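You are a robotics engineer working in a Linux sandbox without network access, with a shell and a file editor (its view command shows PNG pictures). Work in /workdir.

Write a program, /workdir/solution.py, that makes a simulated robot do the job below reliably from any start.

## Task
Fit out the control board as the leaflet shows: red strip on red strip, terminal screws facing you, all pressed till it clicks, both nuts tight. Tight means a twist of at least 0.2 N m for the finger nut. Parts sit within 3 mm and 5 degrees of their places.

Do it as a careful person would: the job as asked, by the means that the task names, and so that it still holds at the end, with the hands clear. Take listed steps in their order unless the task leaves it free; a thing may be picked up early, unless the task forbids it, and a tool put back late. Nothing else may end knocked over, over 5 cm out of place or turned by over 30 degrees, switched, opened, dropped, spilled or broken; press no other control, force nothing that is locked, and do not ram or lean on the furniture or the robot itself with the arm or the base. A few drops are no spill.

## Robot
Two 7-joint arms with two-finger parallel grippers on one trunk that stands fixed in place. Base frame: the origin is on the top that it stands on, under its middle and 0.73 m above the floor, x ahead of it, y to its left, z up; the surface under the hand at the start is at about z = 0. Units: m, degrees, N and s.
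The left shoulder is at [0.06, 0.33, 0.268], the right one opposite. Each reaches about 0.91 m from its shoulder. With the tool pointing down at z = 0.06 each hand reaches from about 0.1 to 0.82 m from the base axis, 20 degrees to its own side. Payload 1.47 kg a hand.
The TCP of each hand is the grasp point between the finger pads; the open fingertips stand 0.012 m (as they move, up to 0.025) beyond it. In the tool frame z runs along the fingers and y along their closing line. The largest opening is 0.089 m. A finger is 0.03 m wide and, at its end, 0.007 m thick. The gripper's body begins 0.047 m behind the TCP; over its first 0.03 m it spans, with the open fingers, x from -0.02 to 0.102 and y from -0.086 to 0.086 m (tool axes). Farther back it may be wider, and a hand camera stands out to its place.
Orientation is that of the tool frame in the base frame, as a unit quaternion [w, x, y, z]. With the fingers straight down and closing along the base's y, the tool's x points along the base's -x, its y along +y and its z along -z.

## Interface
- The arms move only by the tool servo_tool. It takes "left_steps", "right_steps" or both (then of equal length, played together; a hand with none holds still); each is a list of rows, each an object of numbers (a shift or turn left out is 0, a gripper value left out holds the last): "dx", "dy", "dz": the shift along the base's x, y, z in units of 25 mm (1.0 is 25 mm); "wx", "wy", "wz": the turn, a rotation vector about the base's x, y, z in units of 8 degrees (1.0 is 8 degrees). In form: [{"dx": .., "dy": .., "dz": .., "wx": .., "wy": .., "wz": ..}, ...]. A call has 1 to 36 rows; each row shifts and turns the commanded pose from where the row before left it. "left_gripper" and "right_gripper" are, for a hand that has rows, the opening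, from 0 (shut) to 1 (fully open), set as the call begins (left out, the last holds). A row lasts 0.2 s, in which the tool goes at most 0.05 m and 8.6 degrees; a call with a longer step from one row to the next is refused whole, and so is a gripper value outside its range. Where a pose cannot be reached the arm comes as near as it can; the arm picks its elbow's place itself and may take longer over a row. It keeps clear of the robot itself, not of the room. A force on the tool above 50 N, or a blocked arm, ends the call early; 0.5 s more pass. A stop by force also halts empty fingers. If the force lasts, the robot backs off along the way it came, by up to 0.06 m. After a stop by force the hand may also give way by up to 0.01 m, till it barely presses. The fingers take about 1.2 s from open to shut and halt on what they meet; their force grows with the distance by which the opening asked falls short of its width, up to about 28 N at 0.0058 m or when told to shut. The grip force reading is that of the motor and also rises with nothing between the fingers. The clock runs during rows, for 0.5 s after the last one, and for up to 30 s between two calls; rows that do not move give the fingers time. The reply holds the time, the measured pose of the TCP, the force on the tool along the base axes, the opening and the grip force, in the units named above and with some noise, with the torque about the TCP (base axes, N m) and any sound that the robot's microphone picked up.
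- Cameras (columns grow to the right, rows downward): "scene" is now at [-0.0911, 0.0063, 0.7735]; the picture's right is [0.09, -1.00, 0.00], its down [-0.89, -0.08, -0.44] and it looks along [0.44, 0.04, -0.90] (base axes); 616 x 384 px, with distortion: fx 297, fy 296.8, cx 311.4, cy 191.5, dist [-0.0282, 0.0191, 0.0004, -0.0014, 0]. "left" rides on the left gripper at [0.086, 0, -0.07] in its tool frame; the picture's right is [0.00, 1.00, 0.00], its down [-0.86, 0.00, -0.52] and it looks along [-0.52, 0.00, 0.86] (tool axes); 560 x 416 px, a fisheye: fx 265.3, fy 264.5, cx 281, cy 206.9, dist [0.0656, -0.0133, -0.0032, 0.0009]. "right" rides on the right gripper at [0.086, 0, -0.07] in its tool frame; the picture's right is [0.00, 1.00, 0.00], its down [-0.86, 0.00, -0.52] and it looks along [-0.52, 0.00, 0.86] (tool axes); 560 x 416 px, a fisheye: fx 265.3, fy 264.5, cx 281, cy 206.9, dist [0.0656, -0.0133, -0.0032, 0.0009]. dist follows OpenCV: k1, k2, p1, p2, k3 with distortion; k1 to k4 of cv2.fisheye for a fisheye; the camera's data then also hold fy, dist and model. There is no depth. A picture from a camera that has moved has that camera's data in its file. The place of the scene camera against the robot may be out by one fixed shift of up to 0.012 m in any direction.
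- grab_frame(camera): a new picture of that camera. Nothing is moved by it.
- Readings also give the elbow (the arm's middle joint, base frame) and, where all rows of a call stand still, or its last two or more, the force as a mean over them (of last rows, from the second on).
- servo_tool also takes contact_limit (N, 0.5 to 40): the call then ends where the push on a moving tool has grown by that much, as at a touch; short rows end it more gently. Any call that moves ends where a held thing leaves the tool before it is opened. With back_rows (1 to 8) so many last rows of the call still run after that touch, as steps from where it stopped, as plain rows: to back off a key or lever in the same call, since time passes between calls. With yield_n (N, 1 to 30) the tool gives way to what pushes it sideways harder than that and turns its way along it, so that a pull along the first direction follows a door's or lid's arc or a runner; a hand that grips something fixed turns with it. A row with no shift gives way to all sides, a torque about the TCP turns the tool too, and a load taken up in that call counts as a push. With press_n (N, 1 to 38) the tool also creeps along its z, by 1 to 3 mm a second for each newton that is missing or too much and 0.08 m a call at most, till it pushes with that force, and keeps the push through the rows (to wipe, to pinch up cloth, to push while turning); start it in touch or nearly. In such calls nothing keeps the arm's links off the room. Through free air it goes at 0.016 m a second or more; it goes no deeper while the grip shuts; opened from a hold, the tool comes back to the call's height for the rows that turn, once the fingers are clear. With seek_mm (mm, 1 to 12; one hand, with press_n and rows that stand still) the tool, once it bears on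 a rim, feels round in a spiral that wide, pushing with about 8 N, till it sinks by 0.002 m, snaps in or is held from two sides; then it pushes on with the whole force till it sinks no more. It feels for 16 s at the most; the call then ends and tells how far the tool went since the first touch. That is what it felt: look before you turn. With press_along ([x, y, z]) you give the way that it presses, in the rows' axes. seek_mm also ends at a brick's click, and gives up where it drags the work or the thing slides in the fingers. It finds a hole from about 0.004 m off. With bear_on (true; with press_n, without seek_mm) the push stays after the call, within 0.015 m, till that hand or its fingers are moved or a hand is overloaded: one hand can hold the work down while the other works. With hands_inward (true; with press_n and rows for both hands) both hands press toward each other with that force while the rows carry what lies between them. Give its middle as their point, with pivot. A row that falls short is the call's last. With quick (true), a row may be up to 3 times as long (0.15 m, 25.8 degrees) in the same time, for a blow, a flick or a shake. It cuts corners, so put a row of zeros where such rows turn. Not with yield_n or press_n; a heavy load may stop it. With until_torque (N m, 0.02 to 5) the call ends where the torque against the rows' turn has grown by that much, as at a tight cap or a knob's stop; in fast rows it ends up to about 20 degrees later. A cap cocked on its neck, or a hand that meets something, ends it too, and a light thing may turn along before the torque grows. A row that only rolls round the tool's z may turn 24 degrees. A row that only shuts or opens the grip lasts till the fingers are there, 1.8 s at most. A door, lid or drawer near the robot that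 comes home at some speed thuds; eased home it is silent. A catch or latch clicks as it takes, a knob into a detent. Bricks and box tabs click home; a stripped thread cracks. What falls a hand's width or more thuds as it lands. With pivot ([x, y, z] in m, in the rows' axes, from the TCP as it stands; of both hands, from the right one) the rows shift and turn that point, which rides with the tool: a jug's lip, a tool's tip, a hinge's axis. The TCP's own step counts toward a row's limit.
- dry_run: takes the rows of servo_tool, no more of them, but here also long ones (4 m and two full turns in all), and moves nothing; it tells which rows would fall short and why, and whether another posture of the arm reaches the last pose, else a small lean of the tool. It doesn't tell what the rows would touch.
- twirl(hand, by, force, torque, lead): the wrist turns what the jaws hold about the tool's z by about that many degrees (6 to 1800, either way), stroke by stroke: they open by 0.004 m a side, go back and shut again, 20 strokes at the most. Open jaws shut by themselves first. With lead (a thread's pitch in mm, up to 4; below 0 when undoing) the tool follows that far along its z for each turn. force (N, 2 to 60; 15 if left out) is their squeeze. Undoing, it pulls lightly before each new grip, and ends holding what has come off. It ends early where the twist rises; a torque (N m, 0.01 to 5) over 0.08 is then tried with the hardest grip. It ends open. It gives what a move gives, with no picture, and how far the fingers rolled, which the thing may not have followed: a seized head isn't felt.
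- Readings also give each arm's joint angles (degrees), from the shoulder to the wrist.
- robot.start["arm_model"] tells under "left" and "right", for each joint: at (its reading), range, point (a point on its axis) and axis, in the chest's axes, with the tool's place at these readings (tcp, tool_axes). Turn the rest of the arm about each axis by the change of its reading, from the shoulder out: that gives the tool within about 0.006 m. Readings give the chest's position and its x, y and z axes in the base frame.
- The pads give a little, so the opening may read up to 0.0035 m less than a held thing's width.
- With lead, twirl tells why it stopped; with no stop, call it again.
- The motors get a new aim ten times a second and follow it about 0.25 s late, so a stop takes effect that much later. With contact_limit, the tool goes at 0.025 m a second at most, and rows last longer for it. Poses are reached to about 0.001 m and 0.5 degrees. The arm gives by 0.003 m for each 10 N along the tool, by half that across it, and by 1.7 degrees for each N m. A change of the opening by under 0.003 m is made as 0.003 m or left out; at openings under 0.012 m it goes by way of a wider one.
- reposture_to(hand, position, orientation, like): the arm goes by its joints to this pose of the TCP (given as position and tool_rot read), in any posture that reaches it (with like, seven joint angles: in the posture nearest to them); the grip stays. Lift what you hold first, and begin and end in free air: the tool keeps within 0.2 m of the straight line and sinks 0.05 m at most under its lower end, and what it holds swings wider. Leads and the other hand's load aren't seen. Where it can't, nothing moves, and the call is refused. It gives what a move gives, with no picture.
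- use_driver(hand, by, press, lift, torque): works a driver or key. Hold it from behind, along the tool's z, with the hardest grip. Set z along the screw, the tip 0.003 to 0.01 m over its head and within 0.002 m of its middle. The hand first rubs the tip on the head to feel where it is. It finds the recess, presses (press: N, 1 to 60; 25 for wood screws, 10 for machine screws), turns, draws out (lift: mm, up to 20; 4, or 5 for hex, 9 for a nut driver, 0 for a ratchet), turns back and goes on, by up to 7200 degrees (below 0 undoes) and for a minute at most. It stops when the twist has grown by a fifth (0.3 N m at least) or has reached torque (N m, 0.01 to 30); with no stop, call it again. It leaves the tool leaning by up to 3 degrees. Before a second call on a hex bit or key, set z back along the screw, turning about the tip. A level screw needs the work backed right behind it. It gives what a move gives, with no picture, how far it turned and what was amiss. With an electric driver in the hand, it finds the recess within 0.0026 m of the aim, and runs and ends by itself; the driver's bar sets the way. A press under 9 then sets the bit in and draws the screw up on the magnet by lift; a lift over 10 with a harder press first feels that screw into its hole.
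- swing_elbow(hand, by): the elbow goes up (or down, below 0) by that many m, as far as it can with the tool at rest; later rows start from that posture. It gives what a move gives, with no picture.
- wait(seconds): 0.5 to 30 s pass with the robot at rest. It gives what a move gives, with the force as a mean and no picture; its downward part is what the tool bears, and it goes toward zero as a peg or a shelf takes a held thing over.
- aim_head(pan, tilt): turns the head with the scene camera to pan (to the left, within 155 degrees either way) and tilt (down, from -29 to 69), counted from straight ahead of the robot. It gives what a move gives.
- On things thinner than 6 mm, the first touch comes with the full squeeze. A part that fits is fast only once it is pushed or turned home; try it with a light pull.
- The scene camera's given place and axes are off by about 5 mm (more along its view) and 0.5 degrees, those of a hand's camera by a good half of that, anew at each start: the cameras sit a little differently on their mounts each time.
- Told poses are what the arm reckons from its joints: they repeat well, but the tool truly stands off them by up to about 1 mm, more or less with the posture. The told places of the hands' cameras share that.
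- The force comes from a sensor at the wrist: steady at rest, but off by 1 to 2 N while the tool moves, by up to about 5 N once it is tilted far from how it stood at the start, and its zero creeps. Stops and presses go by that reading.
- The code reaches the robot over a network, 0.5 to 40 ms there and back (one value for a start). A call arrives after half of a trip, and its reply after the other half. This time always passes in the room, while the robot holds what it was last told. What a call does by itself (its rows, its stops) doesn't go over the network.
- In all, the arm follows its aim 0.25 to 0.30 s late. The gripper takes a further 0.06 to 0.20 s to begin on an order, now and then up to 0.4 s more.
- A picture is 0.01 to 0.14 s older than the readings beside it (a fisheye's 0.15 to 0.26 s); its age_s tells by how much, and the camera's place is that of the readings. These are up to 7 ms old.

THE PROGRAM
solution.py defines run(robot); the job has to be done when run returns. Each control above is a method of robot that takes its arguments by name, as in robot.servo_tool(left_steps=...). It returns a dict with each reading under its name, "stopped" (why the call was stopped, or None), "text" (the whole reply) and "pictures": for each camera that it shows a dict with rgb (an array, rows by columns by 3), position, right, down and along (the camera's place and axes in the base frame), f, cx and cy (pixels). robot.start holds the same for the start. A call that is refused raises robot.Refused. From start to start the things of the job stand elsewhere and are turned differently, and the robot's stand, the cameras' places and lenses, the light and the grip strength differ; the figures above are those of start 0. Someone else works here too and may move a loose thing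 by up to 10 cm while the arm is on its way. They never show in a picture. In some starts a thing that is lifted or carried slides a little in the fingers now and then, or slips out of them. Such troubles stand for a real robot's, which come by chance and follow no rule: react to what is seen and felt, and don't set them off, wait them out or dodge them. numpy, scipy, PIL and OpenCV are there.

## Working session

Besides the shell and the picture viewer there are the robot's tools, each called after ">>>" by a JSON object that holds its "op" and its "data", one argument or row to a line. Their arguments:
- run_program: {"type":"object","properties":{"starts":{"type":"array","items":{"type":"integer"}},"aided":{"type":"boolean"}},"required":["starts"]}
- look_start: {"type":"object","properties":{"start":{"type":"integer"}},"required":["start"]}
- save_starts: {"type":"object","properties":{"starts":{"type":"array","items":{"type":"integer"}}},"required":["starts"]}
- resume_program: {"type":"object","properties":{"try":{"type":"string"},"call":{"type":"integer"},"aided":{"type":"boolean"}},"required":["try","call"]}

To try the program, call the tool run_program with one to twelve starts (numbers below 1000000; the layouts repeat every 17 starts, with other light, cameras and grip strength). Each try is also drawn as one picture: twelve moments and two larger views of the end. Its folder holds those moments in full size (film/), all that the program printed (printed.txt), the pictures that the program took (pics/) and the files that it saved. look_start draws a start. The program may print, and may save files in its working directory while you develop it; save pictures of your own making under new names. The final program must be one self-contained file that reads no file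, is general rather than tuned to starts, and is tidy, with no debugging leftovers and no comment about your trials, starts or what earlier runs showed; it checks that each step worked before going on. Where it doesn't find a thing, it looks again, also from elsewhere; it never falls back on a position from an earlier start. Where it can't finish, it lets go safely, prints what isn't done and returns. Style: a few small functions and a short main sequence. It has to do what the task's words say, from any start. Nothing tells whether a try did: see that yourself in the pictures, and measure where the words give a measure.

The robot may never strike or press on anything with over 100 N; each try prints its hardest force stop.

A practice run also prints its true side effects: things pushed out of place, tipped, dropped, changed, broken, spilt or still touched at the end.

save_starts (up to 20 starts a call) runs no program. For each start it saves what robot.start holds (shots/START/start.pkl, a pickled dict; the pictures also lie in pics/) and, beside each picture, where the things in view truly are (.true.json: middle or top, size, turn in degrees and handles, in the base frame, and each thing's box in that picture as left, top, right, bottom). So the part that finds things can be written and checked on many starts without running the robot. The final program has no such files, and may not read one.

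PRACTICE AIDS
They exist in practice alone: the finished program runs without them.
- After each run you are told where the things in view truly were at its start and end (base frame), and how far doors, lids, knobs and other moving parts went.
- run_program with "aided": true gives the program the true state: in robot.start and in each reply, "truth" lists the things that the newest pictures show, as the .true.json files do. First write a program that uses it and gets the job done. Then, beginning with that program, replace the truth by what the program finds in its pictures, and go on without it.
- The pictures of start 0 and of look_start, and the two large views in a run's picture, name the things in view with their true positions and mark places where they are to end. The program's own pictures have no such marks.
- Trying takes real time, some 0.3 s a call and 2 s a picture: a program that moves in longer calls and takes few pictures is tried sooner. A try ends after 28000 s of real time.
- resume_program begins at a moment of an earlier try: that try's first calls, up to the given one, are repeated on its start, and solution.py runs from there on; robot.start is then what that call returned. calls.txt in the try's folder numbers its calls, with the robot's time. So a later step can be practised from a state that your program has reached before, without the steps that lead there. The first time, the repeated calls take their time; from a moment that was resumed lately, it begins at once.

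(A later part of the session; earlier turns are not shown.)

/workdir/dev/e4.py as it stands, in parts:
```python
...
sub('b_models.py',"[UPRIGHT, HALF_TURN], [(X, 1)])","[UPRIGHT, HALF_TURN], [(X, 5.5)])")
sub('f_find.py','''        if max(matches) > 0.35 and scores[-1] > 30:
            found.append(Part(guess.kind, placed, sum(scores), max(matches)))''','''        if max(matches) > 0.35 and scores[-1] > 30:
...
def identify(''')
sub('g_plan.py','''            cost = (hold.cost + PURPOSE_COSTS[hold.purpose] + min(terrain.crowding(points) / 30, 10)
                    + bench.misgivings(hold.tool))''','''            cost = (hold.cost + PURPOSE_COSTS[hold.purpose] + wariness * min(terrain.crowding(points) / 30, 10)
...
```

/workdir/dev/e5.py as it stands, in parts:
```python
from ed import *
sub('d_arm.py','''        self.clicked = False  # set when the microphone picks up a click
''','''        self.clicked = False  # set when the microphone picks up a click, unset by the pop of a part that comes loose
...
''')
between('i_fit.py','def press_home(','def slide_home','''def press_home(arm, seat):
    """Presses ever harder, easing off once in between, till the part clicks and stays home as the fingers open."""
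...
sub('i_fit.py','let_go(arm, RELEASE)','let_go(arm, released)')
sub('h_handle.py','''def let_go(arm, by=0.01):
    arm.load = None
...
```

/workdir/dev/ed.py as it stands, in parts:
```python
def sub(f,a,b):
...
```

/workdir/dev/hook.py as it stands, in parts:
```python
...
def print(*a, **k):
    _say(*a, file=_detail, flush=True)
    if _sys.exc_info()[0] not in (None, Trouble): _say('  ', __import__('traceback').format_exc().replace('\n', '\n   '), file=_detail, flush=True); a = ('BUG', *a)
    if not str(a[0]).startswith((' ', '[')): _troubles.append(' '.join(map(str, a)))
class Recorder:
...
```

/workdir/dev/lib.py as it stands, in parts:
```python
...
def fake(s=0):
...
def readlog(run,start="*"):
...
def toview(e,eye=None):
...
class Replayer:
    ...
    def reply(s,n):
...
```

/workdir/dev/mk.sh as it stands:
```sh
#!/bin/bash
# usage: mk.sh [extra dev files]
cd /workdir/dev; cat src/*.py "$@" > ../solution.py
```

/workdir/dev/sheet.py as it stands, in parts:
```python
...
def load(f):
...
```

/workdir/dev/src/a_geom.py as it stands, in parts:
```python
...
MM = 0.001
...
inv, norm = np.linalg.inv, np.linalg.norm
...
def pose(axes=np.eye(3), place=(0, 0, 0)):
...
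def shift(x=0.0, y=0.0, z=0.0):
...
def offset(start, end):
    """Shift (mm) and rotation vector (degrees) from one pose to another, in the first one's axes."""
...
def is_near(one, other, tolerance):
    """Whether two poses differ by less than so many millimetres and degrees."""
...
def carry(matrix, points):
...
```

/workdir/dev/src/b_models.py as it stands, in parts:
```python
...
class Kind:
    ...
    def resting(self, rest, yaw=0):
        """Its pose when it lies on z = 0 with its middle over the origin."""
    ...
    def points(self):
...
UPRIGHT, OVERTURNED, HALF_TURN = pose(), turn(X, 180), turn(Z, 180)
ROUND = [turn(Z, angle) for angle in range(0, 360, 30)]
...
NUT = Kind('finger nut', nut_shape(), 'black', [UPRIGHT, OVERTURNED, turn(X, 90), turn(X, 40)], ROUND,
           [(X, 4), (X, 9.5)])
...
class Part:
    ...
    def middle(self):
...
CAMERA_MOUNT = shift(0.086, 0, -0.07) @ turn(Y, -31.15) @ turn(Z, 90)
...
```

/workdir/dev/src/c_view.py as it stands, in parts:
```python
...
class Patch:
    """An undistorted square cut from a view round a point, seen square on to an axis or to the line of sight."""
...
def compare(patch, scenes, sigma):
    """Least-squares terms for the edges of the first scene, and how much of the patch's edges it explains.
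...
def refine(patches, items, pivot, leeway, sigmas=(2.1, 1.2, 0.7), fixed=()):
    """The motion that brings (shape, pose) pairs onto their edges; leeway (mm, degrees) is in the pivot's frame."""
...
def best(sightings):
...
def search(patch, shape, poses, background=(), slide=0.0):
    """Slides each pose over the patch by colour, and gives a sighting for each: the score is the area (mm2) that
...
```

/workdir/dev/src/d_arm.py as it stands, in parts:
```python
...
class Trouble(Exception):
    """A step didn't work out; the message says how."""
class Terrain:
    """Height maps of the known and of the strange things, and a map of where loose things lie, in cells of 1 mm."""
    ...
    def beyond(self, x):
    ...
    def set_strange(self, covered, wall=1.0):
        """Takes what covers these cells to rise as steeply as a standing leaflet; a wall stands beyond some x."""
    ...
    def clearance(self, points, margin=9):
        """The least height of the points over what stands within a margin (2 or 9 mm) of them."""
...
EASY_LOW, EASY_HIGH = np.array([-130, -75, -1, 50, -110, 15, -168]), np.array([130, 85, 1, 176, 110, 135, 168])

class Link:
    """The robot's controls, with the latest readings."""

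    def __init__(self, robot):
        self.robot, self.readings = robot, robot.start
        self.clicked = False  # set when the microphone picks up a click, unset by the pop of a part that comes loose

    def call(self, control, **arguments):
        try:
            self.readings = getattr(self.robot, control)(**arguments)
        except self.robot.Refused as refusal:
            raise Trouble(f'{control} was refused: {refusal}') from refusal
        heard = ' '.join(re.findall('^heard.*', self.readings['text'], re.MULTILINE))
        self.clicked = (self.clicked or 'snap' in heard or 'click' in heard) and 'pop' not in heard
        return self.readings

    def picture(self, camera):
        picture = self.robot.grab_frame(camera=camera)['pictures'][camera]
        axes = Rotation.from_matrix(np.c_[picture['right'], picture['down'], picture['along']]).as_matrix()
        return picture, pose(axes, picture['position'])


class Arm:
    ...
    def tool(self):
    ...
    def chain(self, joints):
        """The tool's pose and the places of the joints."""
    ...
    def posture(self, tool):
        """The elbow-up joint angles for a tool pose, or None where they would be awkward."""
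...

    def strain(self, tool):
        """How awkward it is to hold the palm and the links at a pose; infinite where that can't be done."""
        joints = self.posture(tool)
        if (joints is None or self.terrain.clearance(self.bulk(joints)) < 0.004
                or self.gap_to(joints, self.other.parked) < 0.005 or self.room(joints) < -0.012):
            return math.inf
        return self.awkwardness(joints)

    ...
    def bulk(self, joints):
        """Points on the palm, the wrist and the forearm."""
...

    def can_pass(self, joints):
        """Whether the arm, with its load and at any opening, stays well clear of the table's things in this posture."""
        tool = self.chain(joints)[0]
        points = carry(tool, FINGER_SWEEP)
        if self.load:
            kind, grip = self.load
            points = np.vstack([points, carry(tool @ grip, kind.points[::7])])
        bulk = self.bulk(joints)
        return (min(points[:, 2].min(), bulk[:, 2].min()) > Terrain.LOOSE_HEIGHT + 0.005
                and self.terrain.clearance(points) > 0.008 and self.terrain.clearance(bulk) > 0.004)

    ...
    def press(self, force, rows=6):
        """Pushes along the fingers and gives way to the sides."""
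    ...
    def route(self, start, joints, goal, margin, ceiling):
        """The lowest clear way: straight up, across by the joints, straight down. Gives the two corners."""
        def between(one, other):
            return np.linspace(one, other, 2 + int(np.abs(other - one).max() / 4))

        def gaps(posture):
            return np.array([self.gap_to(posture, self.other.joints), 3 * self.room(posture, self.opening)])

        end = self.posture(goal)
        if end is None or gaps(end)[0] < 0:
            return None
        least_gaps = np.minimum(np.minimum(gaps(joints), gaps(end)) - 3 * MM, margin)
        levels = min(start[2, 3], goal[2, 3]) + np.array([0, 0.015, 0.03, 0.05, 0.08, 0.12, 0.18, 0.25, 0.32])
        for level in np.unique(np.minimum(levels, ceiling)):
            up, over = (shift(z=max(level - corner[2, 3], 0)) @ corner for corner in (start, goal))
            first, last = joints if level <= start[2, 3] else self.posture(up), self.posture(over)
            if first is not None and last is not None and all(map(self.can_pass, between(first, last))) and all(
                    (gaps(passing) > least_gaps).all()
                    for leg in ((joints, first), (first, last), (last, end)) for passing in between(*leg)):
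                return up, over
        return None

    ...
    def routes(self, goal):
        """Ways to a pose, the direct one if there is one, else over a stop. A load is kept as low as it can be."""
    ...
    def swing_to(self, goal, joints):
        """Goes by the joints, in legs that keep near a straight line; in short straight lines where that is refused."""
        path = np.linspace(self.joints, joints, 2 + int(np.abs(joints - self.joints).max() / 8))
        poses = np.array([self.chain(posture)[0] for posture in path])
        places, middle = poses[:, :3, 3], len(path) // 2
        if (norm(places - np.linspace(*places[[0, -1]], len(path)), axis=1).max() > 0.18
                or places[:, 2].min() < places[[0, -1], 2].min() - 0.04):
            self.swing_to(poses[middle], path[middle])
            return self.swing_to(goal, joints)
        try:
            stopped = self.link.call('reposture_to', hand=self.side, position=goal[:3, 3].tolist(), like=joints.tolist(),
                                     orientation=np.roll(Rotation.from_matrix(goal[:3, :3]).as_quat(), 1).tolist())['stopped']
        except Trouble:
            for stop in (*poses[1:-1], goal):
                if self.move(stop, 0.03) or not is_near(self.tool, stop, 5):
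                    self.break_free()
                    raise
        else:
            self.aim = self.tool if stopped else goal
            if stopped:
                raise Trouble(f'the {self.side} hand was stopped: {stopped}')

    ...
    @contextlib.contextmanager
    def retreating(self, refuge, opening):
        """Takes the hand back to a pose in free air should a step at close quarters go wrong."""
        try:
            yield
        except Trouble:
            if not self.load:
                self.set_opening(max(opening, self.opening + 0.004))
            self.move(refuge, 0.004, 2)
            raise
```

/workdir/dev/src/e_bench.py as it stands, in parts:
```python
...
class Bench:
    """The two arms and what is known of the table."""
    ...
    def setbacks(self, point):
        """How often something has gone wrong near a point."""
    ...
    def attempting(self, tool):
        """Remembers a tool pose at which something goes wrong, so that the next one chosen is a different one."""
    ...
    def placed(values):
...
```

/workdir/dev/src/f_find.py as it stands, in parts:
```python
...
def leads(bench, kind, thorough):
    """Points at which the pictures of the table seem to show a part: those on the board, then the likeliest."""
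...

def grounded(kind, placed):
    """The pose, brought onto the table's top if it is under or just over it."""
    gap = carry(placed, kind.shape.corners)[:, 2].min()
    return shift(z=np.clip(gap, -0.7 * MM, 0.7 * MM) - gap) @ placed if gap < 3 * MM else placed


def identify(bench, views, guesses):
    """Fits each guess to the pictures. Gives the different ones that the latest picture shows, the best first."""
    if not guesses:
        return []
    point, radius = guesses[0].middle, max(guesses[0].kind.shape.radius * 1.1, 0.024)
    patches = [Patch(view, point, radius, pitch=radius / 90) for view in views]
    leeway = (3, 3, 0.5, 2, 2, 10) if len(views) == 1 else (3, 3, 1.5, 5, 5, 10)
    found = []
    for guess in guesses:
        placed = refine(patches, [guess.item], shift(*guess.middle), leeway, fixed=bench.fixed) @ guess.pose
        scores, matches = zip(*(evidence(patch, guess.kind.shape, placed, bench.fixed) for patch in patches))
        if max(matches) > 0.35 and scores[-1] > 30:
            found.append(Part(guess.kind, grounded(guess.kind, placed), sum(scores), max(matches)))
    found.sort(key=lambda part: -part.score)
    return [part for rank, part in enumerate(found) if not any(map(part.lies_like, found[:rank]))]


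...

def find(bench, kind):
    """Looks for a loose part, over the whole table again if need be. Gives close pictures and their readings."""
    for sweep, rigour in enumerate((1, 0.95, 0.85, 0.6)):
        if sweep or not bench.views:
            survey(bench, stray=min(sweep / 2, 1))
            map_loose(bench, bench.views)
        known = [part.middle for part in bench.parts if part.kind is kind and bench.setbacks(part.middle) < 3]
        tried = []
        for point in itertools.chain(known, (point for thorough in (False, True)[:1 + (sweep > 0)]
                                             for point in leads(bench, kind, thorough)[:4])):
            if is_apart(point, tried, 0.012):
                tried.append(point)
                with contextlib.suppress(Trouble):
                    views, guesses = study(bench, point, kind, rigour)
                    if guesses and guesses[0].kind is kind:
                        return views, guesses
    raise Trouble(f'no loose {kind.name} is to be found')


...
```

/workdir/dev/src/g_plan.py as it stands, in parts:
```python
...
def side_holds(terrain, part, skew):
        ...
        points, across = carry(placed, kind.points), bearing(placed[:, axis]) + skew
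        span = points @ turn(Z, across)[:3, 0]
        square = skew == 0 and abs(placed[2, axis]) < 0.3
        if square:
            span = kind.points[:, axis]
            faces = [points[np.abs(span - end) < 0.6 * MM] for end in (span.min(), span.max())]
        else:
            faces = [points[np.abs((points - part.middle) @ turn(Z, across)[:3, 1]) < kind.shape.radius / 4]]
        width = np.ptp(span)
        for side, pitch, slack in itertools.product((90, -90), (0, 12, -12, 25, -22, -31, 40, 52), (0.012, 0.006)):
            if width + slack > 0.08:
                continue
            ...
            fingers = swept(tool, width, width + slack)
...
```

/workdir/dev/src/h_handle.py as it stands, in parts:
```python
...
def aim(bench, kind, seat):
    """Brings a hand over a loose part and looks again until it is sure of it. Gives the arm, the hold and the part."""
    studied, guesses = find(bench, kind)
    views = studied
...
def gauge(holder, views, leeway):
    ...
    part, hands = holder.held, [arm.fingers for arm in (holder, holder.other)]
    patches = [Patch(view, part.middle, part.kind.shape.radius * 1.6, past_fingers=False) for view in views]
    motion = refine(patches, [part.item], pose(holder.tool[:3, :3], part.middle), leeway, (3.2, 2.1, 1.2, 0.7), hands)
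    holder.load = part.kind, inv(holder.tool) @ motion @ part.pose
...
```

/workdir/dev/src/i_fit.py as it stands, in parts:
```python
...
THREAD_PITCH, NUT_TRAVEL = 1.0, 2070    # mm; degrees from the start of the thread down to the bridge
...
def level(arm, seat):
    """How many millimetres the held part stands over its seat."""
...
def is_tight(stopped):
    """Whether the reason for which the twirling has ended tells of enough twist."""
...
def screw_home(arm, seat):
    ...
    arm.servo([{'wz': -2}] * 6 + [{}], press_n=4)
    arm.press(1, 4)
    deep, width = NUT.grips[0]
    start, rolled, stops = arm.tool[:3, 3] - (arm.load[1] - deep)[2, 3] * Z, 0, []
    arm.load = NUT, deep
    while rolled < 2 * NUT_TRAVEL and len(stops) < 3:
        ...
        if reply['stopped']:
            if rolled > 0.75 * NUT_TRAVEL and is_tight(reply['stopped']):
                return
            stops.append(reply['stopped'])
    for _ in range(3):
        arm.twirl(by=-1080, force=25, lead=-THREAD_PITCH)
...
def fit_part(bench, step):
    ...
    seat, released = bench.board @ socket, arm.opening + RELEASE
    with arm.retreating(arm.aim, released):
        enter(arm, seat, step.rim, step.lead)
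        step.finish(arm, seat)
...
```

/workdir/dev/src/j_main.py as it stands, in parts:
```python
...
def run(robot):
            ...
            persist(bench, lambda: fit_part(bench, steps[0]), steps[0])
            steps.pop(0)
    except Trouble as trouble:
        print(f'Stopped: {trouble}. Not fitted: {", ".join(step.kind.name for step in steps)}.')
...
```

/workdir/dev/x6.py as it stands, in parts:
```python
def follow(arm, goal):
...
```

View /workdir/v/z3.png

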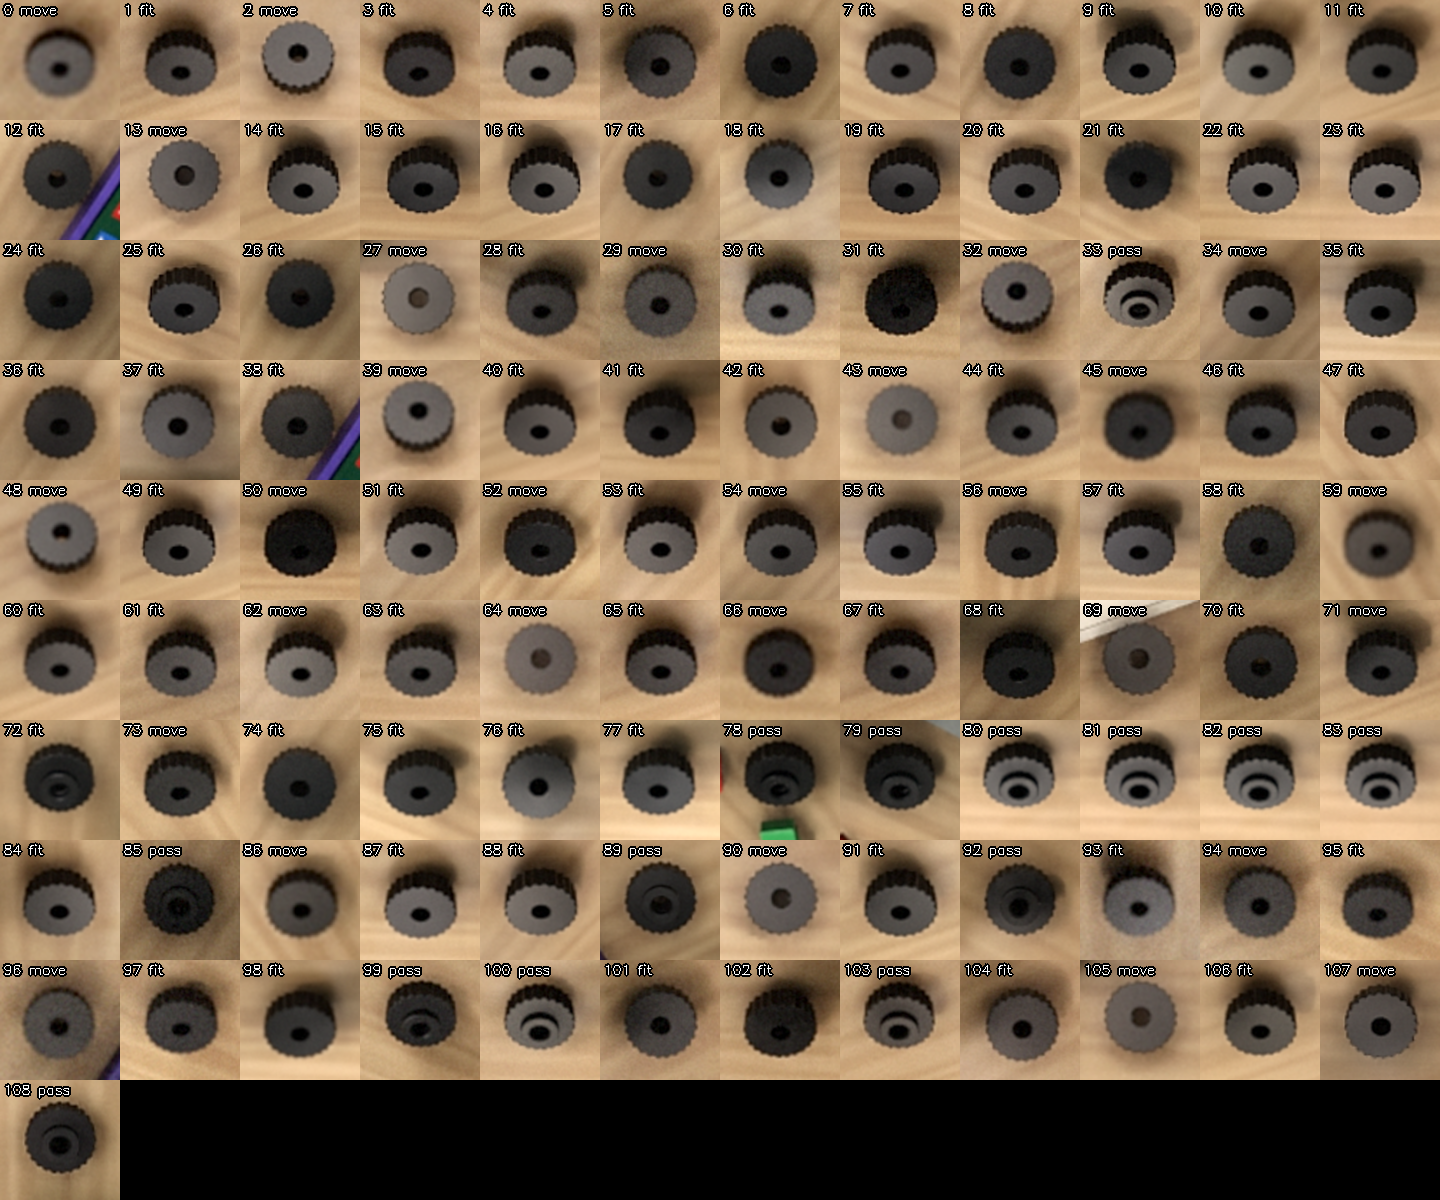

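```bash
cd /workdir/dev; export OMP_NUM_THREADS=1 OPENBLAS_NUM_THREADS=1; cat > t_z4.py <<'E'
from lib import *
import lib
cases=pickle.load(open('/workdir/v/nutcases.pkl','rb')); over={33,72,78,79,80,81,82,83,85,89,92,99,100,103,108}
sel=[i for i in range(len(cases)) if i in over or i%3==0 or i in(31,50,68,102,21,26)]
out=[]
for i in sel[int(sys.argv[1])::2]:
    c=cases[i]; V=[toview(e,c['eye']) for e in c['frames']]; pt=c['pt']
    P=[Patch(v,pt,.024,pitch=.024/90) for v in V]; row=[]
    for rest in (UPRIGHT,OVERTURNED):
        g=Part(NUT,shift(*pt[:2])@NUT.resting(rest))
        pl=refine(P,[g.item],shift(*g.middle),(3,3,1.5,5,5,10))@g.pose
        col=sum(best(search(p,NUT.shape,[pl],[])).score for p in P)
        r=[col]
        for noise in (12,6,3):
            lib.EDGE_NOISE=noise
            r.append(sum(.5*(compare(p,[[(NUT.shape,pl)]],.7)[2]-compare(p,[[]],.7)[2])*(p.pitch/MM)**2 for p in P))
        lib.EDGE_NOISE=12.
        r+= [Part(NUT,pl).middle[2]*1000, math.degrees(math.acos(abs(pl[2,2])))]
        row.append(r)
    d=(np.array(row[0])-row[1])*(-1 if i in over else 1)
    print(i,'O' if i in over else 'u',d[:4].round(),np.round(row[0][4:],1),np.round(row[1][4:],1),flush=True)
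E
python3 t_z4.py 0 > /tmp/a0 & python3 t_z4.py 1 > /tmp/a1; wait; cat /tmp/a0 /tmp/a1 | sort -k2,2 -k1n
```

```text
33 O [140. 176. 253. 313.] [5.  2.2] [6.5 2.5]
72 O [ 1.  7. 18. 28.] [4.2 5.8] [7.1 1.5]
78 O [173. 325. 501. 660.] [6.8 8.4] [6.8 1.3]
79 O [ 4. 22. 50. 83.] [2.6 1.4] [7.6 1.6]
80 O [ 16. 166. 245. 309.] [3.8 2.3] [7.5 0.4]
81 O [ 25. 223. 331. 425.] [ 6.  10.9] [7.7 0.4]
82 O [ 11. 149. 228. 299.] [3.9 2.4] [8.1 0.5]
83 O [ 11. 125. 200. 271.] [3.6 2.4] [7.8 0.4]
85 O [ 4. 14. 36. 65.] [3.5 3.4] [7.5 2. ]
89 O [ 4. 18. 42. 69.] [2.6 3.2] [6.6 2.7]
92 O [  6.  79. 128. 177.] [3.4 2.6] [7.5 1.5]
99 O [ 2. 22. 50. 84.] [3.5 2.8] [7.4 0.3]
100 O [ 13. 167. 255. 333.] [4.4 2.8] [8.1 1. ]
103 O [ 18. 185. 280. 366.] [5.  9.2] [7.7 0.7]
108 O [  4.  34.  74. 115.] [3.  3.8] [6.9 1.4]
0 u [  5. 171. 238. 283.] [6.6 1.9] [10.4  9.8]
3 u [  4.  29.  64. 115.] [7. 1.] [11.8  0.5]
6 u [  0.  23.  55. 109.] [6.7 1. ] [11.2  1.4]
9 u [-16.  66.  99. 139.] [6.6 1.9] [ 9.1 14.2]
12 u [  7. 140. 213. 281.] [-0.4  2.7] [4.3 1.5]
15 u [  -4.  -52. -108. -156.] [4.6 2.9] [4.7 6.2]
18 u [ -5.  49.  74. 107.] [1.  0.8] [4.  9.5]
21 u [ -3.  20.  56. 115.] [1.2 4.8] [4.5 2.7]
24 u [-7. -5.  2. 26.] [0.2 2.8] [3.7 0.4]
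26 u [-3.  5. 19. 43.] [-0.7  2.4] [3.3 0.4]
27 u [ 6. 52. 63. 67.] [6.8 2.7] [ 8.3 11.7]
30 u [ -4. 101. 155. 197.] [6.9 2.8] [ 9.7 14.3]
31 u [ -7.  72. 121. 179.] [6.1 0.8] [10.2  9.4]
36 u [ -1.  31.  72. 138.] [6.4 1. ] [10.7  4.5]
39 u [ -4. 106. 176. 239.] [6.8 0.6] [10.  10.9]
42 u [ -3. 149. 233. 319.] [6.8 2.9] [10.2 11.5]
45 u [  6.  68. 105. 147.] [6.4 0.9] [ 9.6 11.6]
48 u [-13.  63.  93. 128.] [6.8 3.2] [10.6 11.5]
50 u [-12.  80. 124. 176.] [6.4 0.6] [10.4  8.6]
51 u [ -8. 124. 195. 271.] [6.3 2. ] [10.3 12.2]
54 u [ -7.  87. 145. 211.] [6.8 0.4] [10.3 16.2]
57 u [  2. 120. 184. 249.] [7.1 2. ] [ 9.7 15.5]
60 u [ -1. 117. 207. 306.] [5.8 1.5] [ 9.9 11.2]
63 u [  5.  77. 144. 218.] [7.  1.4] [10.9 13.9]
66 u [  0.  56.  89. 131.] [5.7 3.6] [ 9.5 11. ]
68 u [ 1. 21. 45. 81.] [7.1 2.8] [11.2  4.8]
69 u [ 1. 27. 36. 42.] [6.9 0.7] [11.7  2.3]
75 u [  7.  95. 158. 229.] [6.5 1.2] [ 9.4 15. ]
84 u [  2. 144. 232. 316.] [6.4 2.1] [ 8.9 14.7]
87 u [ -6.  64.  90. 107.] [7.3 2.3] [10.1 15.2]
90 u [ -3.  58. 101. 149.] [6.8 1.1] [10.2  9.2]
93 u [ -4.  84. 132. 165.] [6.9 2.6] [11.3 13.6]
96 u [  1.  86. 148. 211.] [6.7 3.4] [11.   2.5]
102 u [ -5. 124. 174. 218.] [6.5 2.2] [10.5 12.5]
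105 u [  2.  54.  90. 123.] [6.2 1. ] [ 9.5 10.1]
```

```bash
cd /workdir/dev; export OMP_NUM_THREADS=1 OPENBLAS_NUM_THREADS=1; cat > t_z5.py <<'E'
from lib import *
import re
c=pickle.load(open('/workdir/v/nutcases.pkl','rb')); print([c[i]['id'] for i in (9,12,15,18,21,24,26,27)])
out=[]
for d in sorted(glob.glob('/workdir/runs/02[2-6]_start*')):
    run,st=int(d.split('/')[-1][:3]),d.split('start')[-1]
    L=open(d+'/detail.txt').read().split('\n'); todo=[]
    for a,b in zip(L,L[1:]):
        if a.startswith('   enter') and ' ok ' in a and b.startswith('   finish') and float(a.split(' o')[-1])>25 and float(a.split(' o')[-1])<27:
            todo.append((int(b.split()[1]),float(re.search(r'\[(.*?)\]',a)[1].split()[2]),a.split()[2],b.split()[2]))
    if not todo: continue
    E={e['n']:e for e in readlog(run,st) if e['name']!='note'}
    for n,lv,side,ok in todo:
        z=[E[n+k]['reply'][side+'_position'][2]*1000 for k in range(4)]
        out.append(f"{ok[0]}{lv+z[1]-z[0]:.1f}/{lv+z[2]-z[0]:.1f}/{lv+z[3]-z[0]:.1f}")
print(' '.join(out))
E
python3 t_z5.py
```

```text
['22:30:1130', '22:33:834', '22:33:949', '22:33:1051', '22:33:1168', '22:33:1287', '22:33:1341', '22:63:860']
o5.8/5.8/5.8 o6.0/5.7/5.7 o5.7/5.3/5.3 F5.9/5.4/5.4 o5.7/5.4/5.4 o6.9/6.2/6.2 o6.1/5.6/5.6 o6.1/5.9/5.9 o5.8/5.3/5.3 o5.7/5.5/5.5 F5.9/5.7/5.7 o6.3/5.7/5.7 o6.2/5.8/5.8 o6.0/5.6/5.6 o5.6/5.3/5.3 o6.0/5.7/5.7 o5.6/5.3/5.3 o6.3/6.0/6.0 o5.7/5.4/5.4 o6.5/6.3/6.3 o5.8/5.6/5.6 o5.8/5.4/5.4 o5.8/5.6/5.5 o6.2/5.9/5.9 o6.6/6.3/6.3 o6.5/6.3/6.3 o5.7/5.4/5.4 o6.0/5.7/5.7 o5.9/5.6/5.6 o6.2/6.1/6.1 o6.0/5.7/5.7 o5.7/5.3/5.3 o6.1/5.9/5.8 o6.3/6.0/6.0 o6.6/5.9/5.9 o6.3/5.9/5.9 F1.4/1.4/2.3 o6.6/6.2/6.2 o5.7/5.1/5.1 o5.4/5.3/5.3 o6.9/6.7/6.7 F-3.7/-4.2/-4.0 o6.1/5.8/5.8 o5.7/5.5/5.5 o6.1/6.1/6.1 o5.9/5.7/5.7 o6.1/5.7/5.8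 o6.3/6.2/6.2 o5.6/5.0/5.0 o6.2/5.9/5.9 o6.2/5.9/5.9
```

```bash
cd /workdir/dev; export OMP_NUM_THREADS=1 OPENBLAS_NUM_THREADS=1; cat > t_z6.py <<'E'
from lib import *
c=pickle.load(open('/workdir/v/nutcases.pkl','rb'))
for i in (9,12,13,14,15,18,21,24,26):
    x=c[i]; V=[toview(e,x['eye']) for e in x['frames']]
    print(x['id'],x['pt'],[(v.side,v.camera[:3,3].round(3)) for v in V],{k:offset(pose(),e@inv(CAMERA_MOUNT)).round(1) for k,e in x['eye'].items()})
E
python3 t_z6.py; grep -n "nut" ../runs/022_start33/detail.txt | cut -c1-150 | head -30
```

```text
22:30:1130 [0.245 0.107 0.007] [('left', array([0.326, 0.062, 0.112])), ('left', array([0.315, 0.059, 0.14 ]))] {'left': array([-2. ,  0.4, -1. ,  0. , -0.5,  0.1]), 'right': array([-0.8,  1.8, -0.8, -0.3, -0.1,  0.3])}
22:33:834 [0.256 0.087 0.007] [('right', array([0.232, 0.131, 0.136])), ('right', array([0.342, 0.084, 0.144]))] {'left': array([ 0., -0.,  0., -0.,  0.,  0.]), 'right': array([ 0., -0.,  0., -0.,  0.,  0.])}
22:33:900 [0.108 0.219 0.007] [('left', array([0.114, 0.219, 0.174])), ('left', array([0.2  , 0.141, 0.085]))] {'left': array([ 0., -0.,  0., -0.,  0.,  0.]), 'right': array([ 0., -0.,  0., -0.,  0.,  0.])}
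22:33:918 [0.281 0.209 0.007] [('left', array([0.36 , 0.164, 0.112])), ('right', array([0.253, 0.291, 0.139]))] {'left': array([ 0., -0.,  0., -0.,  0.,  0.]), 'right': array([ 0., -0.,  0., -0.,  0.,  0.])}
22:33:949 [0.28  0.255 0.007] [('left', array([0.373, 0.255, 0.111])), ('right', array([0.297, 0.34 , 0.14 ]))] {'left': array([ 0., -0.,  0., -0.,  0.,  0.]), 'right': array([ 0., -0.,  0., -0.,  0.,  0.])}
22:33:1051 [ 0.28  -0.15   0.007] [('right', array([ 0.325, -0.176,  0.136])), ('right', array([ 0.349, -0.203,  0.139]))] {'left': array([ 0., -0.,  0., -0.,  0.,  0.]), 'right': array([ 0., -0.,  0., -0.,  0.,  0.])}
22:33:1168 [0.266 0.18  0.007] [('right', array([0.309, 0.205, 0.137])), ('right', array([0.345, 0.212, 0.139]))] {'left': array([ 0., -0.,  0., -0.,  0.,  0.]), 'right': array([ 0., -0.,  0., -0.,  0.,  0.])}
22:33:1287 [0.295 0.18  0.006] [('right', array([0.269, 0.224, 0.137])), ('right', array([0.267, 0.261, 0.139]))] {'left': array([ 0., -0.,  0., -0.,  0.,  0.]), 'right': array([ 0., -0.,  0., -0.,  0.,  0.])}
22:33:1341 [0.28  0.195 0.007] [('right', array([0.254, 0.239, 0.137])), ('right', array([0.252, 0.277, 0.139]))] {'left': array([ 0., -0.,  0., -0.,  0.,  0.]), 'right': array([ 0., -0.,  0., -0.,  0.,  0.])}
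139:   study 830 finger nut [257.  86.   7.] views 1 [('finger', 716, 0.85), ('finger', 692, 0.83), ('finger', 676, 0.85)]
140:   take 834 finger nut [256.  87.   7.] right fit pitch 0
144:finger nut: the nut does not go down and come tight: ['the jaws are shut, and hold nothing', 'the jaws are shut, and hold nothing', 'the jaws are 
145:   study 896 finger nut [108. 222.   7.] views 1 [('finger', 565, 0.89), ('finger', 540, 0.91), ('finger', 508, 0.87)]
146:   take 900 finger nut [108. 219.   7.] left move pitch -31
147:   study 913 finger nut [280. 210.   7.] views 1 [('finger', 508, 0.84), ('finger', 414, 0.83), ('finger', 405, 0.81)]
148:   take 918 finger nut [281. 209.   7.] right fit pitch 0
151:finger nut: something is in the way of the finger nut
152:   study 943 finger nut [280. 255.   7.] views 2 [('finger', 1000, 0.83), ('finger', 944, 0.81)]
153:   take 949 finger nut [280. 255.   7.] right fit pitch 0
156:finger nut: something is in the way of the finger nut
157:   study 1002 finger nut [278. 195.   7.] views 1 [('finger', 520, 0.84), ('finger', 428, 0.84), ('finger', 410, 0.81)]
158:   take 1007 finger nut [280. 195.   7.] right fit pitch 0
161:finger nut: something is in the way of the finger nut
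162:   study 1026 finger nut [220.  15.   7.] views 1 [('finger', 579, 0.85), ('finger', 544, 0.86), ('finger', 539, 0.84)]
163:   take 1029 finger nut [221.  15.   6.] right fit pitch 0
166:finger nut: something is in the way of the finger nut
167:   study 1048 finger nut [ 280. -150.    7.] views 1 [('finger', 611, 0.88), ('finger', 560, 0.87), ('finger', 552, 0.87)]
168:   take 1051 finger nut [ 280. -150.    7.] right fit pitch 0
171:finger nut: something is in the way of the finger nut
172:   study 1075 finger nut [280. 255.   7.] views 2 [('finger', 980, 0.82), ('finger', 925, 0.82), ('finger', 893, 0.8)]
173:   take 1081 finger nut [281. 255.   7.] right fit pitch 0
176:finger nut: something is in the way of the finger nut
177:   study 1140 finger nut [279. 195.   7.] views 2 [('finger', 1092, 0.83), ('finger', 1007, 0.81)]
178:   take 1146 finger nut [281. 196.   7.] right fit pitch 0
181:finger nut: something is in the way of the finger nut
182:   study 1165 finger nut [265. 180.   7.] views 1 [('finger', 529, 0.85), ('finger', 495, 0.85), ('finger', 494, 0.87)]
183:   take 1168 finger nut [266. 180.   7.] right fit pitch 0
186:finger nut: something is in the way of the finger nut
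187:   study 1193 finger nut [295. 210.   7.] views 2 [('finger', 1018, 0.84), ('finger', 934, 0.83), ('finger', 866, 0.81)]
```

```bash
cd /workdir/dev; export OMP_NUM_THREADS=1 OPENBLAS_NUM_THREADS=1; cp -r src old/src_run27; cat > /tmp/e.py <<'E'
from ed import *
sub('h_handle.py',"""    patches = [Patch(view, part.middle, part.kind.shape.radius * 1.6, past_fingers=False) for view in views]
""","""    radius = part.kind.shape.radius * 1.6
    patches = [Patch(view, part.middle, radius, pitch=radius / 120, past_fingers=False) for view in views]
""")
sub('d_arm.py','''    def strain(self, tool):''','''    def follow(self, joints, tool):
        """The joint angles to which a short straight move to a tool pose leads from any posture, or None."""
        for _ in range(12):
            here = self.chain(joints)[0]
            if is_near(here, tool, 1):
                return joints if ((joints > EASY_LOW - 3) & (joints < EASY_HIGH + 3))[1::2].all() else None
            slopes = [offset(here, self.chain(joints + step)[0]) for step in np.eye(7)]
            move = offset(here, tool) @ np.linalg.pinv(slopes)
            joints = joints + move / max(np.abs(move).max() / 15, 1)
        return None

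    def strain(self, tool):''')
between('d_arm.py','    def can_pass(self, joints):','        tool = self.chain(joints)[0]\n        points = carry(tool, FINGER','''    def can_pass(self, joints, margin=9):
        """Whether the arm, with its load and at any opening, clears the table's things by a margin (2 or 9 mm)."""
''')
sub('d_arm.py','''        return (min(points[:, 2].min(), bulk[:, 2].min()) > Terrain.LOOSE_HEIGHT + 0.005
                and self.terrain.clearance(points) > 0.008 and self.terrain.clearance(bulk) > 0.004)''','''        return (min(points[:, 2].min(), bulk[:, 2].min()) > Terrain.LOOSE_HEIGHT + (margin - 4) * MM
                and self.terrain.clearance(points, margin) > (margin - 1) * MM
                and self.terrain.clearance(bulk, margin) > (margin - 5) * MM)''')
sub('d_arm.py','''        def between(one, other):
            return np.linspace(one, other, 2 + int(np.abs(other - one).max() / 4))

''','')
sub('d_arm.py','''class Link:''','''def between(one, other, step=4):
    """Postures on the way from one to another, at most so many degrees apart."""
    return np.linspace(one, other, 2 + int(np.abs(other - one).max() / step))


class Link:''')
sub('d_arm.py','''joints if level <= start[2, 3] else self.posture(up), self.posture(over)''','''joints if level <= start[2, 3] else self.follow(joints, up), self.posture(over)''')
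sub('d_arm.py','''        path = np.linspace(self.joints, joints, 2 + int(np.abs(joints - self.joints).max() / 8))
''','''        path = between(self.joints, joints, 8)
        if not all(self.can_pass(posture, 2) for posture in path):
            raise Trouble(f'the {self.side} arm stands so that it cannot swing clear')
''')
sub('d_arm.py','''    def retreating(self, refuge, opening):
        """Takes the hand back to a pose in free air should''','''    def retreating(self, refuge, opening):
        """Takes the hand back to the place of a pose in free air should''')
sub('d_arm.py','''            self.move(refuge, 0.004, 2)''','''            self.move(pose(self.aim[:3, :3], refuge[:3, 3]), 0.004, 2)''')
between('f_find.py','def grounded(kind, placed):','def identify(','''def grounded(part):
    """The part, brought onto the table's top if it is just over it, and with a lower score if it was under it."""
    gap = carry(part.pose, part.kind.shape.corners)[:, 2].min() / MM
    if gap < 3:
        part.pose = shift(z=(np.clip(gap, -0.7, 0.7) - gap) * MM) @ part.pose
        part.score += 15 * min(gap + 1.2, 0)
    return part


''')
sub('f_find.py','found.append(Part(guess.kind, grounded(guess.kind, placed), sum(scores), max(matches)))','found.append(grounded(Part(guess.kind, placed, sum(scores), max(matches))))')
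sub('f_find.py','''def find(bench, kind):
    """Looks for a loose part, over the whole table again if need be. Gives close pictures and their readings."""
''','''def find(bench, kind, seat):
    """Looks for a loose part: on its seat if something has gone wrong there, and over the whole table again if need
    be. Gives close pictures and their readings."""
    left_behind = [Part(kind, seat).middle] if bench.setbacks(seat[:3, 3]) else []
''')
sub('f_find.py','''        for point in itertools.chain(known, (point for thorough in (False, True)[:1 + (sweep > 0)]
                                             for point in leads(bench, kind, thorough)[:4])):''','''        seen = (point for thorough in (False, True)[:1 + (sweep > 0)] for point in leads(bench, kind, thorough)[:4])
        for point in itertools.chain(left_behind, known, seen):''')
sub('h_handle.py','find(bench, kind)','find(bench, kind, seat)')
sub('g_plan.py','''        width = np.ptp(span)
''','''        if kind.twins is ROUND and axis < 2 and abs(placed[2, 2]) < 0.7:  # it would roll out of a shallow hold
            faces = [face[face[:, 2] < part.middle[2] + MM] for face in faces]
        width = np.ptp(span)
''')
sub('i_fit.py','''    arm.press(1, 4)
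    deep, width''','''    arm.press(1, 4)
    if level(arm, seat) < 3.3:
        raise Trouble('the nut slips over the thread')
    deep, width''')
sub('i_fit.py','''            if rolled > 0.75 * NUT_TRAVEL and is_tight(reply['stopped']):
                return
''','''            if rolled > 0.75 * NUT_TRAVEL and is_tight(reply['stopped']):
                print(f'{NUT.name}: after {rolled:.0f} degrees, {reply["stopped"]}')
                return
''')
sub('i_fit.py','''    with arm.retreating(arm.aim, released):
''','''    with bench.attempting(arm.aim), arm.retreating(arm.aim, released):
''')
sub('j_main.py','''            steps.pop(0)
''','''            print(f'{steps.pop(0).kind.name}: fitted')
''')
sub('hook.py',"""    if not str(a[0]).startswith((' ', '[')):""","""    if not str(a[0]).startswith((' ', '[')) and not str(a[0]).endswith(': fitted') and ': after ' not in str(a[0]):""") if 0 else None
E
PYTHONPATH=. python3 /tmp/e.py; sed -i "s|    _say(\*a, file=_detail, flush=True)|    if str(a[0]).endswith(': fitted') or ': after ' in str(a[0]): a = ('   ' + a[0],)\n    _say(*a, file=_detail, flush=True)|" hook.py; sed -n 5,14p hook.py; cat t_sm.py; grep -n "def grounded" -A10 src/f_find.py
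```

```text
np.set_printoptions(precision=3, suppress=True, linewidth=200)
cv2.setNumThreads(1)
_say, _detail, _troubles = print, open('detail.txt', 'w'), []
def print(*a, **k):
    if str(a[0]).endswith(': fitted') or ': after ' in str(a[0]): a = ('   ' + a[0],)
    _say(*a, file=_detail, flush=True)
    if _sys.exc_info()[0] not in (None, Trouble): _say('  ', __import__('traceback').format_exc().replace('\n', '\n   '), file=_detail, flush=True); a = ('BUG', *a)
    if not str(a[0]).startswith((' ', '[')): _troubles.append(' '.join(map(str, a)))
class Recorder:
    def __init__(self, robot):
# offline smoke test: replay recorded steps as far as the calls agree
from lib import *
import traceback
for run,st,ks in ((24,19,(2,8,10,13,15,16)),(24,21,(0,13,15))):
    log=readlog(run,st)
    for k in ks:
        b=at_step(run,st,k,log=log); n=b.link.robot.n; t=time.time()
        try: fit_part(b,LEAFLET[k]); print(st,k,'done',b.link.robot.n-n,round(time.time()-t))
        except (Halt,Trouble) as e: print(st,k,type(e).__name__,e,b.link.robot.n-n,[f.name for f in traceback.extract_tb(sys.exc_info()[2])][1:6],round(time.time()-t))
107:def grounded(part):
108-    """The part, brought onto the table's top if it is just over it, and with a lower score if it was under it."""
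109-    gap = carry(part.pose, part.kind.shape.corners)[:, 2].min() / MM
110-    if gap < 3:
111-        part.pose = shift(z=(np.clip(gap, -0.7, 0.7) - gap) * MM) @ part.pose
112-        part.score += 15 * min(gap + 1.2, 0)
113-    return part
114-
115-
116-def identify(bench, views, guesses):
117-    """Fits each guess to the pictures. Gives the different ones that the latest picture shows, the best first."""
```

```bash
cd /workdir/dev; export OMP_NUM_THREADS=1 OPENBLAS_NUM_THREADS=1; cat > t_z7.py <<'E'
from lib import *
for run,st in ((25,100),(25,104),(26,24),(26,28)):
    log=[e for e in readlog(run,st) if e['name']!='note' and 'time_s' in e['reply']]; L,R=fake(); errs=[]; none=0; t=0
    for a,e,nx in zip(log,log[1:],log[2:]):
        if e['name']=='servo_tool' and nx['name']=='reposture_to' and 'travel' in e['stack'][:6]:
            arm=L if 'left_steps' in e['args'] else R
            arm.link.readings=a['reply']; j0=arm.joints; z0=arm.tool[2,3]
            arm.link.readings=e['reply']; t0=time.time(); j=arm.follow(j0,arm.tool); t+=time.time()-t0
            if j is None: none+=1; print('none',e['n'],j0,arm.joints); continue
            d=np.abs(j-arm.joints).max(); errs.append(d)
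            if d>4: print(st,e['n'],round(arm.tool[2,3]-z0,3),j0.round(),j.round(),arm.joints.round())
    print(st,len(errs),none,np.percentile(errs,[50,90,100]),t/len(errs))
log=readlog(26,29)
b=Bench(Replayer(log,3,10**9)); b.terrain.set_strange(b.terrain.beyond(0.39)); a=b.arms[1]
print([[p[:3,3].round(3) for p in w] for w in a.routes(a.home)])
E
python3 t_z7.py; python3 t_sm.py
```

```text
100 656 0.12 [ 11.   3.   6. 144.  -0.  33.  17.] [ 11. -12.   6. 137.   2.  55.  16.] [ 16. -12.   1. 136.   0.  55.  17.]
100 53 0 [0.176 0.95  5.195] 0.002244737913023751
104 40 0 [0.159 1.12  1.927] 0.002068328857421875
24 1333 -0.035 [-35.   0.  -4. 164.  71.  97.  16.] [-34.  10.  -3. 162.  71.  95.   9.] [-38.  10.   1. 162.  71.  94.   9.]
24 40 0 [0.233 0.956 4.106] 0.002439159154891968
28 46 0 [0.22  0.709 1.586] 0.002879028734953507
[[array([ 0.512, -0.353,  0.45 ]), array([ 0.27, -0.58,  0.45]), array([ 0.27, -0.58,  0.33])]]
19 2 Halt 316 servo_tool reposture_to 17 ['fit_part', 'fetch', 'hand_over', 'travel', 'glide'] 15
19 8 Halt 942 servo_tool reposture_to 2 ['fit_part', 'fetch', 'aim', 'find', 'study'] 2
19 10 Halt 1070 servo_tool reposture_to 19 ['fit_part', 'fetch', 'hand_over', 'travel', 'glide'] 16
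19 13 done 23 13
19 15 Halt 1281 servo_tool grab_frame 3 ['fit_part', 'fetch', 'aim', 'find', 'study'] 6
19 16 Halt 1476 servo_tool reposture_to 14 ['fit_part', 'line_up', 'travel', 'park', 'travel'] 11
21 0 Halt 89 servo_tool reposture_to 17 ['fit_part', 'fetch', 'hand_over', 'travel', 'glide'] 14
21 13 done 22 14
21 15 Halt 1686 servo_tool grab_frame 3 ['fit_part', 'fetch', 'aim', 'find', 'study'] 5
```

```bash
cd /workdir/dev; ./mk.sh; awk 'length>120{print FILENAME":"FNR": "length}' src/*.py; python3 - <<'E'
import ast,re,collections
s=open('/workdir/solution.py').read(); t=ast.parse(s)
names=collections.Counter(re.findall(r'[A-Za-z_]\w*',s))
defs=set()
for n in ast.walk(t):
    if isinstance(n,(ast.FunctionDef,ast.ClassDef)): defs.add(n.name)
    if isinstance(n,ast.Name) and isinstance(n.ctx,ast.Store): defs.add(n.id)
    if isinstance(n,ast.Attribute) and isinstance(n.ctx,ast.Store): defs.add(n.attr)
    if isinstance(n,ast.alias): defs.add(n.name.split('.')[-1])
print([d for d in defs if names[d]<2])
for f in ast.walk(t):
    if isinstance(f,ast.FunctionDef):
        used={n.id for n in ast.walk(f) if isinstance(n,ast.Name) and isinstance(n.ctx,ast.Load)}
        st={n.id for n in ast.walk(f) if isinstance(n,ast.Name) and isinstance(n.ctx,ast.Store)}|{a.arg for a in f.args.args}
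        if st-used-{'_','self'}: print(f.name,st-used-{'_','self'})
print(sorted(((f.end_lineno-f.lineno+1,f.name) for f in ast.walk(t) if isinstance(f,ast.FunctionDef)),reverse=True)[:14])
E
```

```text
src/b_models.py:25: 122
src/b_models.py:84: 125
src/d_arm.py:50: 123
src/d_arm.py:238: 121
src/d_arm.py:385: 121
src/d_arm.py:386: 126
src/e_bench.py:113: 123
src/e_bench.py:123: 121
src/e_bench.py:149: 121
src/e_bench.py:162: 123
src/h_handle.py:81: 133
src/h_handle.py:190: 126
['wrap', 'run', 'numpy']
unfold {'y', 'x'}
[(38, 'side_holds'), (32, 'aim'), (30, 'compare'), (28, 'search'), (28, 'screw_home'), (28, 'hand_over'), (27, 'render'), (26, 'posture'), (23, 'swing_to'), (21, 'study'), (21, 'board_shape'), (20, 'travel'), (20, 'set_down'), (20, 'best_hold')]
```

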